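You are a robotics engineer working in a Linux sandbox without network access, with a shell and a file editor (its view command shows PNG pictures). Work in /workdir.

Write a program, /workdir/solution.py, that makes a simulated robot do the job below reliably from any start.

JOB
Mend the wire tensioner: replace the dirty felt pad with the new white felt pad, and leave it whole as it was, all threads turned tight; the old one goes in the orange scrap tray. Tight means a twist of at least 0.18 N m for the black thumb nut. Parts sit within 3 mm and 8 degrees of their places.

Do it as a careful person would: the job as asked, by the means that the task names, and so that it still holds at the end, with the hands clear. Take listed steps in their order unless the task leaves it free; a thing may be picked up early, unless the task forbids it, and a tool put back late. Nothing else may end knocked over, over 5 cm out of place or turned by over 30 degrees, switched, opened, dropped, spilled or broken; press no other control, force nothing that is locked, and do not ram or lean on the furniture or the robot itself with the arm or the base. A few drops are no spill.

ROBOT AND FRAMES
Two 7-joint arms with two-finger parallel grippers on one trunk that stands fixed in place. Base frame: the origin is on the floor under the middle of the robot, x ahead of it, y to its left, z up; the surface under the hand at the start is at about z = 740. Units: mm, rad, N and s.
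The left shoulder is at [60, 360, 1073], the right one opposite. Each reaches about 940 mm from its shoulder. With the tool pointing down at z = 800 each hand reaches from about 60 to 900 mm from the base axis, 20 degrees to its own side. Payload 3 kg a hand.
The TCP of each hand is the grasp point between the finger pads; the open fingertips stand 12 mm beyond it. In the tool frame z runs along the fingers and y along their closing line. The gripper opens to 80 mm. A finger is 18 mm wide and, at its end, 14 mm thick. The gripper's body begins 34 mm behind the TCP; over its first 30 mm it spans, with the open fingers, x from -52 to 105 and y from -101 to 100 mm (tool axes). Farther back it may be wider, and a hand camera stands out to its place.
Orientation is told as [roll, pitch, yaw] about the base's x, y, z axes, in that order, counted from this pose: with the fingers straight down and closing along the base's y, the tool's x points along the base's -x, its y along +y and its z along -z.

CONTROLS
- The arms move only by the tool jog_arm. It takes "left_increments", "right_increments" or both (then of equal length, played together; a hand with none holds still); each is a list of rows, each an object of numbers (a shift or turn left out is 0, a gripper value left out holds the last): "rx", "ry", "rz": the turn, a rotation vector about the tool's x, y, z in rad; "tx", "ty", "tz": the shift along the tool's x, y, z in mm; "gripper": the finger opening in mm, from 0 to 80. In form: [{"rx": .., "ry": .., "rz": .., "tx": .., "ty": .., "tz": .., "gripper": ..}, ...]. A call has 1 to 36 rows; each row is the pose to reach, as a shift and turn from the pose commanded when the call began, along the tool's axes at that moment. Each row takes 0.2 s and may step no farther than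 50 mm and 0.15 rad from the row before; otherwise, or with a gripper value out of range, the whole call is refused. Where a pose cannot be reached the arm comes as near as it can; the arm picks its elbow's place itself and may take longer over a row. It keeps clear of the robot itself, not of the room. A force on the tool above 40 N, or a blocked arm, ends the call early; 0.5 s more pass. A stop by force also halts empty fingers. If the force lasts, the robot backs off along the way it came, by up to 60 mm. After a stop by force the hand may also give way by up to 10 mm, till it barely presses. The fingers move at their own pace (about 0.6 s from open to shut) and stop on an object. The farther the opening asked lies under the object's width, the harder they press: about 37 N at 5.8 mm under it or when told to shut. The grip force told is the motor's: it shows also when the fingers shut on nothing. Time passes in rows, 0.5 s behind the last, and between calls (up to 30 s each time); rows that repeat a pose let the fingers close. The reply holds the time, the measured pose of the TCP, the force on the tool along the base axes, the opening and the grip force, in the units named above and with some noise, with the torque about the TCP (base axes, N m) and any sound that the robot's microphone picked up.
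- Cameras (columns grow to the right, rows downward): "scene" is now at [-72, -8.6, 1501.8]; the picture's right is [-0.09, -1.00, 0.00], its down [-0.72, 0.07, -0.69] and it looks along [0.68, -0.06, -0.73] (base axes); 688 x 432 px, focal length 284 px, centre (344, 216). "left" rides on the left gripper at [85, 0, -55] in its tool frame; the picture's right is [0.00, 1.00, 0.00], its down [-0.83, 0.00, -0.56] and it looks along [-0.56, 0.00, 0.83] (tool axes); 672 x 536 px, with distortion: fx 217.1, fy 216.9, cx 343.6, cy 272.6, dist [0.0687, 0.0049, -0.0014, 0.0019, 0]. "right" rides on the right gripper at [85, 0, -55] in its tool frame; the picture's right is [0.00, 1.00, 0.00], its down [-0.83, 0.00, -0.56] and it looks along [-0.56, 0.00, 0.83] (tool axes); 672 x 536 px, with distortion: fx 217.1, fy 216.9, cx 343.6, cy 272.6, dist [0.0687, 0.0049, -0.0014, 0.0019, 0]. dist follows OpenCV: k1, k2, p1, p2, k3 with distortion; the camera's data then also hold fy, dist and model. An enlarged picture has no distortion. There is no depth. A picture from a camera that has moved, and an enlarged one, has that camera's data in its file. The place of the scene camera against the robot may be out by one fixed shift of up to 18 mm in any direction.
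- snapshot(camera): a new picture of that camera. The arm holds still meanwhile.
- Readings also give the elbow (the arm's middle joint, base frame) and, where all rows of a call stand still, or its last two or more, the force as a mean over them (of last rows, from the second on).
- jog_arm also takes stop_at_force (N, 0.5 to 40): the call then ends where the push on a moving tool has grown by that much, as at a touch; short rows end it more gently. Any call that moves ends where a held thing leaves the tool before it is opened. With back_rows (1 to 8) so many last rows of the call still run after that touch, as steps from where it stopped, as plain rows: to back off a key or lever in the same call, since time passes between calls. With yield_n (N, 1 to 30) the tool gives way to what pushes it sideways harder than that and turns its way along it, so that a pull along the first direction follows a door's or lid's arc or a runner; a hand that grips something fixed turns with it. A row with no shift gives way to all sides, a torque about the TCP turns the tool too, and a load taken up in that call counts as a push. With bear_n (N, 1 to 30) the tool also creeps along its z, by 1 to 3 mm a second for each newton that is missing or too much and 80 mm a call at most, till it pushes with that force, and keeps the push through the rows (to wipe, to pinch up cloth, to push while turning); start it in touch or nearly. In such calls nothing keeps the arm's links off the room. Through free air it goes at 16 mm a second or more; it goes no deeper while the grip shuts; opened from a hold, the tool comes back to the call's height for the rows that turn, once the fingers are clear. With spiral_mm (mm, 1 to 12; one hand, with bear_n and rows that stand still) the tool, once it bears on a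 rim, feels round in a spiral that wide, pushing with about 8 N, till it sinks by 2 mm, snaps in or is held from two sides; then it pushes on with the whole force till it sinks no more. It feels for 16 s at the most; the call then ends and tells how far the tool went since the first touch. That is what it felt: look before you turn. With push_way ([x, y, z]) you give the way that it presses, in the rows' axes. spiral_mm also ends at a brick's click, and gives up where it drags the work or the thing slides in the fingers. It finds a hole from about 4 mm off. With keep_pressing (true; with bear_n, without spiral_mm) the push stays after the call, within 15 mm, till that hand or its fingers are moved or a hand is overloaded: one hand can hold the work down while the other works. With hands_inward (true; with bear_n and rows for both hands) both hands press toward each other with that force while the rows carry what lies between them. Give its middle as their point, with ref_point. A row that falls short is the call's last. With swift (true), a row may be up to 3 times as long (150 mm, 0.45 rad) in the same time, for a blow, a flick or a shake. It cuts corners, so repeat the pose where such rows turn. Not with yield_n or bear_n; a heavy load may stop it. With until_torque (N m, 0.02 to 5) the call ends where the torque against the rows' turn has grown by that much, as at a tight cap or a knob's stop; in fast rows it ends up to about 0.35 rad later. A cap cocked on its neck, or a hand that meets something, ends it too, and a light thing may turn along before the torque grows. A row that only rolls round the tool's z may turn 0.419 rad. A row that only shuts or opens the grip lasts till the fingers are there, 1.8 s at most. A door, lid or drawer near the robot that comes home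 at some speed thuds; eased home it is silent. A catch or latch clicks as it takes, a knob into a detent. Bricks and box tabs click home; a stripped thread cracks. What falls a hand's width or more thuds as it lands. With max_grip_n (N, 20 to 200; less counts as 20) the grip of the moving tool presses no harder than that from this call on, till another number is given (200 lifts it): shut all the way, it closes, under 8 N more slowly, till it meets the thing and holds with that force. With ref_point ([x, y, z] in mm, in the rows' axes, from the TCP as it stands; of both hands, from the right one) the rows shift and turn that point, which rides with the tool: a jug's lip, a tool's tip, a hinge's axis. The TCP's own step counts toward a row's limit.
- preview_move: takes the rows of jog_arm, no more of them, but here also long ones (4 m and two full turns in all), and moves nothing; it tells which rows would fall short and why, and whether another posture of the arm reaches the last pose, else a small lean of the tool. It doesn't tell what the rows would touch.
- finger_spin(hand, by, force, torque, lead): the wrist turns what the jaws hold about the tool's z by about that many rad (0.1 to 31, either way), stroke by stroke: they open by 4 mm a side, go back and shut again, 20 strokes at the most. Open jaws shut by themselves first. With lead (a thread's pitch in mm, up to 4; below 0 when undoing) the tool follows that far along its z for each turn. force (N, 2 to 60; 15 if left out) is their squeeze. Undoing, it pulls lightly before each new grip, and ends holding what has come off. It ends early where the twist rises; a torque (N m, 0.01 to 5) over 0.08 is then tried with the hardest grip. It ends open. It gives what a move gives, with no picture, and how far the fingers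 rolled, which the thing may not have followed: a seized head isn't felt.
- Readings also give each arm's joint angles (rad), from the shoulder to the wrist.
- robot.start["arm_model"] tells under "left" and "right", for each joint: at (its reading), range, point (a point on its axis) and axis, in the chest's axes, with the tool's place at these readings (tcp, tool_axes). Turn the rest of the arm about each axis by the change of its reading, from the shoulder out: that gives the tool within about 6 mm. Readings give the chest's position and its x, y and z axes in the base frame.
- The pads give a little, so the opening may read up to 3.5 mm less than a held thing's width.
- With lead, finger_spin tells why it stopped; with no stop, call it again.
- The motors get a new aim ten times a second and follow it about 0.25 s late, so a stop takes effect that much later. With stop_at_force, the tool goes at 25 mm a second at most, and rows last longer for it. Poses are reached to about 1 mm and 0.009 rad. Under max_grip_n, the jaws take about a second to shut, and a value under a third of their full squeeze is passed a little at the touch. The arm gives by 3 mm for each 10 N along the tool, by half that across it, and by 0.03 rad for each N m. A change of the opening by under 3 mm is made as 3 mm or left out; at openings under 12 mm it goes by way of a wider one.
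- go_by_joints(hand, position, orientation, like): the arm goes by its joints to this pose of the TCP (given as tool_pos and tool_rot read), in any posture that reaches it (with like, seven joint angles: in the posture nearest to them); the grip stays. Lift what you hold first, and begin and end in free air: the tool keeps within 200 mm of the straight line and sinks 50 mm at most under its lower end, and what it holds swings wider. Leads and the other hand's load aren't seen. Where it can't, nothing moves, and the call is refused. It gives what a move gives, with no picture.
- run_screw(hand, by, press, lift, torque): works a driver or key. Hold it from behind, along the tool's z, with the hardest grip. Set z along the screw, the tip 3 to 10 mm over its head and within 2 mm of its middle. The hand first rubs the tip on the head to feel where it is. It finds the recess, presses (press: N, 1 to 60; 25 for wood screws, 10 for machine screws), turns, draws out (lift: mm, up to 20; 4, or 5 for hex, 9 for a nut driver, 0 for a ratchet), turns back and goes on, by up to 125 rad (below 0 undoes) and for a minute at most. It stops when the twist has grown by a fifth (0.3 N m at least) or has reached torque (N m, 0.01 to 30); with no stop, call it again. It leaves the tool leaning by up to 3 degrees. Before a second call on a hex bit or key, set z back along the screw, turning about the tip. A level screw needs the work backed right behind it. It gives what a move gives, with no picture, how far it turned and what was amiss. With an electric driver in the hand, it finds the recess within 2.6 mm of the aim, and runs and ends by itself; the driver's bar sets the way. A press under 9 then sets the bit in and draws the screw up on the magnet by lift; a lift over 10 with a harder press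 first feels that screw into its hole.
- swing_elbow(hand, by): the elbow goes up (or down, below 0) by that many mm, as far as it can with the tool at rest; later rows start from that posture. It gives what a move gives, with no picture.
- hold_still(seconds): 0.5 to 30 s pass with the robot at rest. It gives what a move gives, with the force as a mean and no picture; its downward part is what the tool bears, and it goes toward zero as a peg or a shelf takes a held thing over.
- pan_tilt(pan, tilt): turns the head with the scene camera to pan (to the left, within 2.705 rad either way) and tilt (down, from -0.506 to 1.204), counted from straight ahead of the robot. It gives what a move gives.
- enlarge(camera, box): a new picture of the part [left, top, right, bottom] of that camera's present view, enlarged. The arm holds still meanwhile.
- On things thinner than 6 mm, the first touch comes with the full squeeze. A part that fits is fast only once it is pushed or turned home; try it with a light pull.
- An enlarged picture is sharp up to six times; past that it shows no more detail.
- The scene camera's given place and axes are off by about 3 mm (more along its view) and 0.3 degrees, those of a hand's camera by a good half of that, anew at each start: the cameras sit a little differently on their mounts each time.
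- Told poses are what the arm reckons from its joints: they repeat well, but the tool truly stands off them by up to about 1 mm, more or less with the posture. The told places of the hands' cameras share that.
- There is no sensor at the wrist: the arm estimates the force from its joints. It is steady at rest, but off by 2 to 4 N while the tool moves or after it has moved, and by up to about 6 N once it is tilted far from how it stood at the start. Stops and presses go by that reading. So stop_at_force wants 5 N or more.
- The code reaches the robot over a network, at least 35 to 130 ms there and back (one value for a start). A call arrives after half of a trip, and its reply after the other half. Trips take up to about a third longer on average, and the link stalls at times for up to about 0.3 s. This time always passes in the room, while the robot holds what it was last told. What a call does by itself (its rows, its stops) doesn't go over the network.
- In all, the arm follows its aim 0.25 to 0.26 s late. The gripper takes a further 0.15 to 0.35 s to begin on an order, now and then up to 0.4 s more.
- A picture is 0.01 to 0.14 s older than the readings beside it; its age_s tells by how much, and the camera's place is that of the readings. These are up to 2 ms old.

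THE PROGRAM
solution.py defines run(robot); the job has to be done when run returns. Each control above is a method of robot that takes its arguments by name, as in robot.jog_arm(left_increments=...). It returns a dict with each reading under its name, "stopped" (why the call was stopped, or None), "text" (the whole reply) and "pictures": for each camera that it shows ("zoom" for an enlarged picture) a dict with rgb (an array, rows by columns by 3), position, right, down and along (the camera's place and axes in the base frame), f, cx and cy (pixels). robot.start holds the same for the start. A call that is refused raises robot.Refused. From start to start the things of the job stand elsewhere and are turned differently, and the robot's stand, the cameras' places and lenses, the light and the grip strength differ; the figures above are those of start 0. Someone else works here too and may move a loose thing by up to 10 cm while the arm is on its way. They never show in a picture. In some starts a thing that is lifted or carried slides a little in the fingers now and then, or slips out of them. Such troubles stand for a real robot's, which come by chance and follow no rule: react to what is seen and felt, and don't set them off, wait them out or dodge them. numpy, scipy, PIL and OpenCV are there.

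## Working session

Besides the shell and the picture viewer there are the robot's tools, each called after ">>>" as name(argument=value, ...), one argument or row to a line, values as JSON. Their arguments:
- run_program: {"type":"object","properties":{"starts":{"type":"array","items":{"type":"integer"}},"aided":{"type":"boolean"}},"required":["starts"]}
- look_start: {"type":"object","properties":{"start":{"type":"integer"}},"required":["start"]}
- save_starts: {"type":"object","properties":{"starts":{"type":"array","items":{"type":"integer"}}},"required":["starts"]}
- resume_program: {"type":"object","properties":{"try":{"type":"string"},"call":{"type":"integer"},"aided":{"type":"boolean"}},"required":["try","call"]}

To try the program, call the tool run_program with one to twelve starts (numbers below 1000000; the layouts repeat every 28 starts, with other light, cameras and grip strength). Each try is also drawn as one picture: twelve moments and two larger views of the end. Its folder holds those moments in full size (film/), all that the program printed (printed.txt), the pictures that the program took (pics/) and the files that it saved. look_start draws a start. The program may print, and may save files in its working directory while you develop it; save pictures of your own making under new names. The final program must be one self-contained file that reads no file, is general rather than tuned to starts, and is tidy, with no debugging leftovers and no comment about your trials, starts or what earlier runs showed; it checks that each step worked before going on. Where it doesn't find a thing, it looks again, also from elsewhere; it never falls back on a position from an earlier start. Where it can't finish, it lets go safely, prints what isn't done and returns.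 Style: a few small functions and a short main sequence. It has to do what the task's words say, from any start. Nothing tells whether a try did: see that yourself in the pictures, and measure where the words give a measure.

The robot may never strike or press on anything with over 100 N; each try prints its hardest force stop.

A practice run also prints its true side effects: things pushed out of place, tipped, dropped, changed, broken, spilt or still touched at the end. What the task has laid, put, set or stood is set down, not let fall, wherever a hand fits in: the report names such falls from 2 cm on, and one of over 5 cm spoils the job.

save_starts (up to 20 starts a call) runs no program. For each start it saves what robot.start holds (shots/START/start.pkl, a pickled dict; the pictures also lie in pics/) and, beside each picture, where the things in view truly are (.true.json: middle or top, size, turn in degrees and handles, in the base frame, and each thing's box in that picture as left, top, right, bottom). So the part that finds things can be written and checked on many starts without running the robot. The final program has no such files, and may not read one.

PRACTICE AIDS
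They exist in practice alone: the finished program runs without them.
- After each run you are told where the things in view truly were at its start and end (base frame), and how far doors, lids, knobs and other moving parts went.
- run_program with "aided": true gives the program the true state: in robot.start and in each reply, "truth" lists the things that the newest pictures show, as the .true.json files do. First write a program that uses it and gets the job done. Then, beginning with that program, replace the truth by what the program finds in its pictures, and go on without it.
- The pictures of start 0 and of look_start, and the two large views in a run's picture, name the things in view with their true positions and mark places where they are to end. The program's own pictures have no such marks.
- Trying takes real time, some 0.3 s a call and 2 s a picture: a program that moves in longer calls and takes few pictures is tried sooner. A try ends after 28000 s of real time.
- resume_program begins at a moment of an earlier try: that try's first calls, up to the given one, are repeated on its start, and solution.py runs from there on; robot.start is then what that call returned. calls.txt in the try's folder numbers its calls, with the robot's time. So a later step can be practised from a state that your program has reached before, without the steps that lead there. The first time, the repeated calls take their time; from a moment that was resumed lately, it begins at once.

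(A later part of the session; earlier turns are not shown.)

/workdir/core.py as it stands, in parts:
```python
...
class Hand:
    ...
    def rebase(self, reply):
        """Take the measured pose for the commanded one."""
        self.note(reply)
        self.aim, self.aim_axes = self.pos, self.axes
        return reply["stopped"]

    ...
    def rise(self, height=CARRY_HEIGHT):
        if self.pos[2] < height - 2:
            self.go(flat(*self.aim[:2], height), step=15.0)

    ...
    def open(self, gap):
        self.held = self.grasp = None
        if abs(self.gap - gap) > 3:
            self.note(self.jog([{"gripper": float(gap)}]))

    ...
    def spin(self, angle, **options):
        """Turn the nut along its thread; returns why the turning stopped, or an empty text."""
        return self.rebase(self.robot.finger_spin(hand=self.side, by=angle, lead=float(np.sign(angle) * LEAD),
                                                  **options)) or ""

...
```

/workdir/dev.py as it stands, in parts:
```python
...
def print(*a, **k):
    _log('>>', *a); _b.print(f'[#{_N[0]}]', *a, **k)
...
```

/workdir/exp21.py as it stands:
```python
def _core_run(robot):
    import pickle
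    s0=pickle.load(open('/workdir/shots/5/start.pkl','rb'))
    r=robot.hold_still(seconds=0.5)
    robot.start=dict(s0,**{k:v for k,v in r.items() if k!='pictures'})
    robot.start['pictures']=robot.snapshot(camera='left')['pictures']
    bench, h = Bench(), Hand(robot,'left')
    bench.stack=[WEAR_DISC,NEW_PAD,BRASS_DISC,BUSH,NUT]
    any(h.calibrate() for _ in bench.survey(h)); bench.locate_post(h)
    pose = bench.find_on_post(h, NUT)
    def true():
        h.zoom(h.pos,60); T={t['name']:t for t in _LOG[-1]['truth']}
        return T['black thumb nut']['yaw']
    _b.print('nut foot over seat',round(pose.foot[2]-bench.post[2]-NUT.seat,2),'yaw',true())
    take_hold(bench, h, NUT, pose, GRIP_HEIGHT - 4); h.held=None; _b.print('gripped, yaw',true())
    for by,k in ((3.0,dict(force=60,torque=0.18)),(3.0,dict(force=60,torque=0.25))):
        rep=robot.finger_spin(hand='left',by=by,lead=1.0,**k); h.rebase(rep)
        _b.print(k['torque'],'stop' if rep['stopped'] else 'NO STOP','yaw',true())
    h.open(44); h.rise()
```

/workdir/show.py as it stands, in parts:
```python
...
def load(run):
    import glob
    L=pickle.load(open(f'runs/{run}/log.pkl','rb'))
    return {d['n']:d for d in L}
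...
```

```bash
cd /workdir; cat exp7.py | head -30; cut -c1-220 runs/009_start0/printed.txt; echo; cat exp16.py | head -40; for d in runs/02[0-8]*; do if grep -q "def _core_run" $d/solution.py 2>/dev/null && tail -30 $d/solution.py | grep -q torque; then echo $d; cut -c1-200 $d/printed.txt | head -30; fi; done
```

```text
def run(robot):
    a=Arm(robot,'left')
    rep=a.jog([{'tz':3}])
    for tq in [0.1,0.15,0.2,0.25,0.3,0.35,0.4,0.5,0.7,1.0]:
        rep=a.note(robot.finger_spin(hand='left',by=8 if tq==0.1 else 2,force=25,lead=1.0,torque=tq))
        r=robot.snapshot(camera='left')
        n=truth(r,'black thumb nut'); p=truth(r,'tensioner plate')
        s=short(rep); print(tq,'nut',n['yaw'],n['centre'],'plate',p['yaw'],p['centre'],s[:40],s[s.index("['"):])
0.1 nut 81.0 [602.0, 98.0, 813.0] plate -41.0 [632.0, 72.0, 777.0] t=486.5 p=[602.2, 97.7, 820.5] r=[0.01,  ['fingers rolled: 5.445', 'strokes: 4', 'stopped: the twist at the wrist rose to the torque asked for']
0.15 nut 62.0 [602.0, 98.0, 813.0] plate -41.0 [632.0, 72.0, 777.0] t=501.4 p=[602.2, 97.5, 820.5] r=[0.005, ['fingers rolled: 0.401', 'strokes: 2', 'stopped: the twist at the wrist rose to the torque asked for']
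0.2 nut 61.0 [602.0, 98.0, 813.0] plate -41.0 [632.0, 72.0, 777.0] t=514.7 p=[602.2, 97.4, 820.5] r=[0.004, ['fingers rolled: 0.017', 'strokes: 2', 'stopped: the twist at the wrist rose to the torque asked for']
0.25 nut 53.0 [602.0, 98.0, 813.0] plate -41.0 [632.0, 72.0, 777.0] t=527.6 p=[602.2, 97.2, 820.4] r=[0.0, 0 ['fingers rolled: 0.017', 'strokes: 2', 'stopped: the twist at the wrist rose to the torque asked for']
0.3 nut 51.0 [602.0, 98.0, 813.0] plate -41.0 [632.0, 72.0, 777.0] t=555.4 p=[602.5, 97.0, 820.8] r=[-0.005 ['fingers rolled: 2.007', 'strokes: 3']
0.35 nut 50.0 [602.0, 98.0, 813.0] plate -41.0 [633.0, 72.0, 777.0] t=580.3 p=[602.7, 96.8, 821.4] r=[0.003, ['fingers rolled: 2.007', 'strokes: 2']
0.4 nut 49.0 [602.0, 98.0, 813.0] plate -41.0 [632.0, 72.0, 777.0] t=605.8 p=[601.7, 97.8, 820.8] r=[0.002, ['fingers rolled: 2.007', 'strokes: 2']
0.5 nut 48.0 [602.0, 98.0, 813.0] plate -41.0 [632.0, 72.0, 777.0] t=630.1 p=[601.9, 97.8, 821.5] r=[0.011, ['fingers rolled: 2.007', 'strokes: 3']
0.7 nut 47.0 [602.0, 98.0, 813.0] plate -41.0 [632.0, 72.0, 777.0] t=654.3 p=[601.9, 97.8, 821.7] r=[0.019, ['fingers rolled: 2.007', 'strokes: 3']
1.0 nut 47.0 [602.0, 98.0, 813.0] plate -41.0 [632.0, 72.0, 777.0] t=677.4 p=[602.7, 97.8, 822.5] r=[0.025, ['fingers rolled: 2.007', 'strokes: 3']

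def _core_run(robot):
    import json
    bench, h, r = Bench(), Hand(robot,'left'), Hand(robot,'right')
    clear(bench,r,POST)
    locate(bench,h,POST)
    pose = bench.find_on_post(h, NUT)
    def true():
        h.zoom(h.pos,60); T={t['name']:t for t in _LOG[-1]['truth']}
        return T['black thumb nut']['yaw']
    y0=true()
    rel=lambda: int((y0-true()+180)%360-180)
    def spin(a,**k):
        rep=robot.finger_spin(hand='left',by=a,lead=float(np.sign(a)),**k); h.rebase(rep)
        return (rep['stopped'] or '-')
    out=[]
    for X in (0.26,0.32,0.38,0.45,0.6):
        take_hold(bench, h, NUT, pose, GRIP_HEIGHT - 4); h.held=None
        g=_LAST['left_grip_force']
        spin(-2.0,force=60); a=rel()
        s=spin(20.,force=25,torque=0.12); b=rel()
        row=[]
        for k in range(3):
            s=spin(1.0,force=60,torque=X); row.append((rel(),s[:90]))
        _b.print(X,'grip',g,'loose',a,'snug',b,[(v,'T' if 'twist' in s else s[:20]) for v,s in row])
        out.append((X,a,b,row))
        h.open(42); pose = bench.find_on_post(h, NUT)
    json.dump(out,open('tight.json','w'))
    h.rise()
runs/028_start0
0.26 grip 37.2 loose -115 snug 3 [(30, 'T'), (61, 'T'), (56, 'T')]
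0.32 grip 37.2 loose -3 snug 45 [(86, 'T'), (93, 'T'), (94, 'T')]
0.38 grip 36.7 loose 92 snug 92 [(92, 'T'), (93, 'T'), (93, 'T')]
0.45 grip 37.1 loose 92 snug 92 [(98, '-'), (98, '-'), (98, 'T')]
0.6 grip 36.7 loose 97 snug 97 [(97, '-'), (97, '-'), (97, '-')]
runs/028_start2
0.26 grip 32.0 loose -114 snug 8 [(28, 'T'), (32, 'T'), (47, 'T')]
0.32 grip 31.9 loose -67 snug 4 [(32, 'T'), (43, 'T'), (46, 'T')]
0.38 grip 32.4 loose -69 snug 9 [(34, 'T'), (53, 'T'), (57, 'T')]
0.45 grip 32.3 loose -58 snug 9 [(63, '-'), (65, '-'), (58, 'T')]
0.6 grip 31.8 loose -56 snug 35 [(58, '-'), (59, '-'), (65, '-')]
runs/028_start24
0.26 grip 32.7 loose -114 snug 4 [(26, 'T'), (35, 'T'), (42, 'T')]
0.32 grip 32.4 loose -73 snug 1 [(28, 'T'), (42, 'T'), (51, 'T')]
0.38 grip 32.9 loose -64 snug 11 [(34, 'T'), (46, 'T'), (54, 'T')]
0.45 grip 32.6 loose -61 snug 36 [(56, '-'), (55, 'T'), (62, '-')]
0.6 grip 33.7 loose 0 snug 38 [(72, '-'), (75, '-'), (75, '-')]
runs/028_start25
0.26 grip 35.8 loose -115 snug 16 [(42, 'T'), (55, 'T'), (55, 'T')]
0.32 grip 35.7 loose -6 snug 52 [(63, 'T'), (78, 'T'), (85, 'T')]
0.38 grip 35.8 loose 83 snug 83 [(83, 'T'), (95, 'T'), (95, 'T')]
0.45 grip 36.5 loose 84 snug 84 [(95, '-'), (95, '-'), (95, '-')]
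0.6 grip 35.9 loose 94 snug 94 [(94, '-'), (95, '-'), (95, '-')]
```

```bash
cd /workdir; cat > nutang.py <<'EOF'
import pickle, glob
for f in sorted(glob.glob('runs/029*/log.pkl')+glob.glob('runs/030*/log.pkl')+glob.glob('runs/034*/log.pkl')):
    L=pickle.load(open(f,'rb'))
    def yaw(d):
        T={t['name']:t for t in d['truth'] or [] if 'centre' in t}
        if 'black thumb nut' in T and 'pink wear disc' in T or 'tensioner plate' in T and 'black thumb nut' in T:
            return T['tensioner plate']['yaw']-T['black thumb nut']['yaw'] if 'tensioner plate' in T else None
    w=lambda a: None if a is None else int((a+180)%360-180)
    S=[d for d in L if 'screw_on' in d['who']]
    offer=[yaw(d) for d in S if 'slide_on' in d['who']][-1:]
    seat=[yaw(d) for d in S if 'check_seated' in d['who']]
    print(f.split('/')[1][4:], 'offer',[w(a) for a in offer],'snug,final',[w(a) for a in seat], 'gain', w(seat[-1]-seat[0]) if len(seat)>1 and None not in seat else None)
EOF
python nutang.py
python - <<'EOF'
s=open('/workdir/exp21.py').read()
head=s[:s.index("    for by,k in")]
tail='''    def spin(a, **k):
        rep = robot.finger_spin(hand='left', by=a, lead=float(np.sign(a)), **k); h.rebase(rep)
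        return f"{true():.0f}{'T' if rep['stopped'] else '-'}"
    _b.print('loosen', spin(-2.0, force=60))
    for X in (0.09, 0.12, 0.15, 0.18, 0.18, 0.18, 0.25, 0.315, 0.315, 0.6):
        _b.print(X, spin(4.0 if X < 0.1 else 1.0, force=60, torque=X), end='; ')
    h.open(44); h.rise()
'''
open('/workdir/exp23.py','w').write(head+tail)
EOF
cat core.py dev.py exp23.py > solution.py
```

```text
start23 offer [0] snug,final [18, 38] gain 20
start43 offer [-8] snug,final [-6, 28] gain 34
start45 offer [-6] snug,final [43, 72] gain 29
start48 offer [-5] snug,final [-4, 29] gain 33
start49 offer [-3] snug,final [-2, 34] gain 36
start50 offer [10] snug,final [12, 42] gain 30
start57 offer [6] snug,final [16, 49] gain 33
start62 offer [0] snug,final [3, 39] gain 36
start28 offer [-6] snug,final [5, 25] gain 20
start30 offer [-4] snug,final [2, 23] gain 21
start31 offer [6] snug,final [6, 46] gain 40
start32 offer [-1] snug,final [5, 31] gain 26
start33 offer [-3] snug,final [-2, 33] gain 35
start35 offer [-6] snug,final [-4, 31] gain 35
start36 offer [18] snug,final [24, 50] gain 26
start37 offer [3] snug,final [3, 34] gain 31
start38 offer [7] snug,final [7, 41] gain 34
start39 offer [0] snug,final [-1, 34] gain 35
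start40 offer [5] snug,final [67, 100] gain 33
start41 offer [-6] snug,final [-4, 29] gain 33
start251 offer [6] snug,final [22, 40] gain 18
```

>>> resume_program(
  try="runs/039_start323",
  call=217,
  aided=true,
)

```text
start 323: the program ran to its end; ended at 852 s after 45 calls; force stops 0; side effects: none; picture: runs/055_start323/film.png
truly, at the start (base frame, mm): tensioner plate middle [755.0, 34.0, 777.0], turned -63.0 degrees; pink wear disc middle [737.0, 69.0, 770.0], turned -63.0 degrees; white felt pad middle [782.0, 359.0, 750.0], turned -79.0 degrees; brass pressure disc middle [737.0, 69.0, 787.0], turned -63.0 degrees; red spring bush middle [737.0, 69.0, 799.0], turned -63.0 degrees; large wire pulley middle [782.0, 16.0, 774.0], turned -63.0 degrees; small wire pulley middle [773.0, -39.0, 774.0], turned -63.0 degrees; black thumb nut middle [737.0, 69.0, 813.0], turned -63.0 degrees; blue axle cap middle [782.0, 16.0, 788.0], turned -63.0 degrees; blue axle cap middle [773.0, -39.0, 788.0], turned -63.0 degrees; dirty felt pad middle [737.0, 69.0, 778.0], turned -63.0 degrees; orange scrap tray top [741.0, -189.0, 744.0], turned -77.0 degrees; orange scrap tray middle [741.0, -189.0, 751.0], turned -77.0 degrees; spares board middle [782.0, 359.0, 743.0], turned -79.0 degrees
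truly, at the end (base frame, mm): tensioner plate middle [755.0, 34.0, 777.0], turned -63.0 degrees; pink wear disc middle [737.0, 70.0, 770.0], turned -62.0 degrees; white felt pad middle [737.0, 69.0, 778.0], turned -101.0 degrees; brass pressure disc middle [736.0, 70.0, 787.0], turned -55.0 degrees; red spring bush middle [737.0, 69.0, 799.0], turned -62.0 degrees; large wire pulley middle [782.0, 16.0, 774.0], turned -63.0 degrees; small wire pulley middle [772.0, -39.0, 774.0], turned -63.0 degrees; black thumb nut middle [736.0, 70.0, 813.0], turned -93.0 degrees; blue axle cap middle [782.0, 17.0, 788.0], turned -63.0 degrees; blue axle cap middle [772.0, -39.0, 788.0], turned -63.0 degrees; dirty felt pad middle [742.0, -189.0, 748.0], turned -39.0 degrees; orange scrap tray top [741.0, -189.0, 744.0], turned -77.0 degrees; tensioner leaflet middle [1003.0, 95.0, 873.0], turned -96.0 degrees; orange scrap tray middle [741.0, -189.0, 751.0], turned -77.0 degrees; spares board middle [782.0, 359.0, 743.0], turned -79.0 degrees
nut foot over seat 0.87 yaw -87.0
gripped, yaw -87.0
loosen 30-
0.09 -34T; 0.12 -58T; 0.15 -68T; 0.18 -69T; 0.18 -71T; 0.18 -71T; 0.25 -78T; 0.315 -82T; 0.315 -85T; 0.6 -93-;
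```

```bash
cd /workdir; cp final_v2.py solution.py
```

```text
(no output)
```

```bash
cd /workdir; md5sum solution.py runs/039_start*/solution.py | awk '{print $1}' | sort | uniq -c; grep -nE "open\(['\"]|pickle|truth|import " solution.py; awk 'length>120' solution.py | wc -l; python - <<'EOF'
import glob
from PIL import Image, ImageDraw
ds=sorted(glob.glob('runs/039_start*'))
W,H=300,240
im=Image.new('RGB',(W*4,H*3))
for i,d in enumerate(ds):
    t=Image.open(sorted(glob.glob(d+'/pics/*_zoom.png'))[-1]).convert('RGB').resize((W,H))
    ImageDraw.Draw(t).text((4,4),d[-3:],fill=(255,0,0)); im.paste(t,((i%4)*W,(i//4)*H))
im.save('pics/ends.png')
EOF
```

```text
     13 8ff90de3bd1cd76802c7e1ea12bc0479
5:from collections import namedtuple
7:import cv2
8:import numpy as np
9:from scipy.spatial.transform import Rotation
0
```

View /workdir/pics/ends.png

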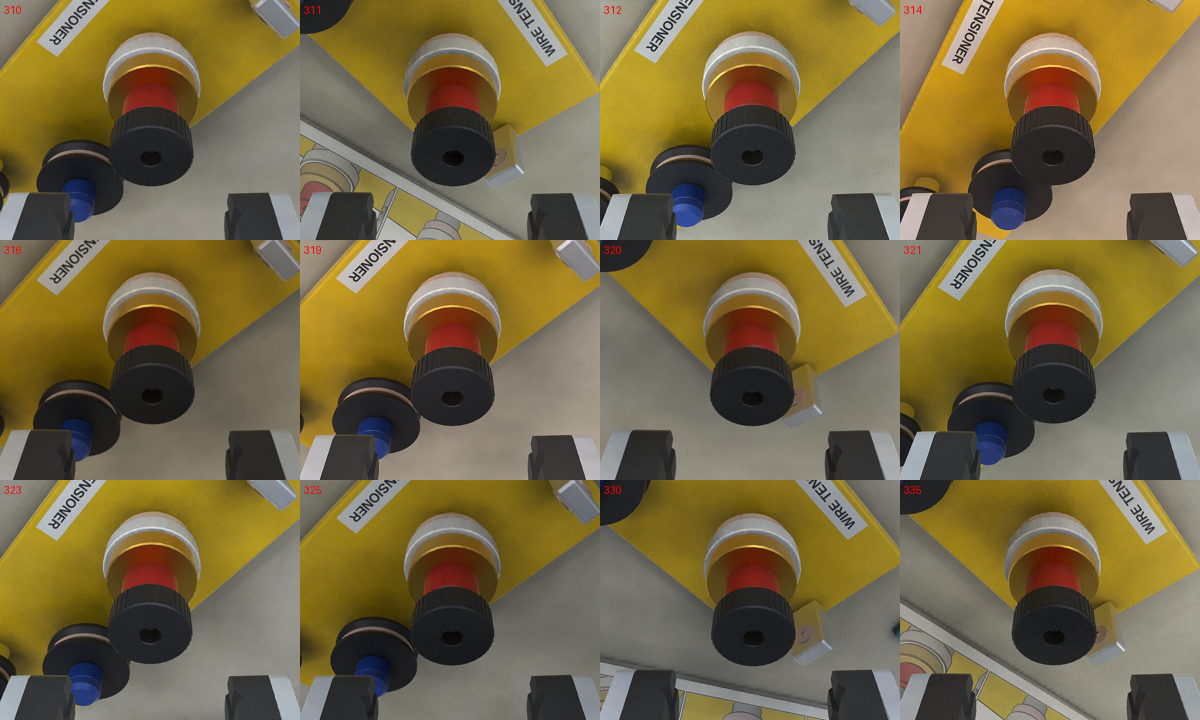

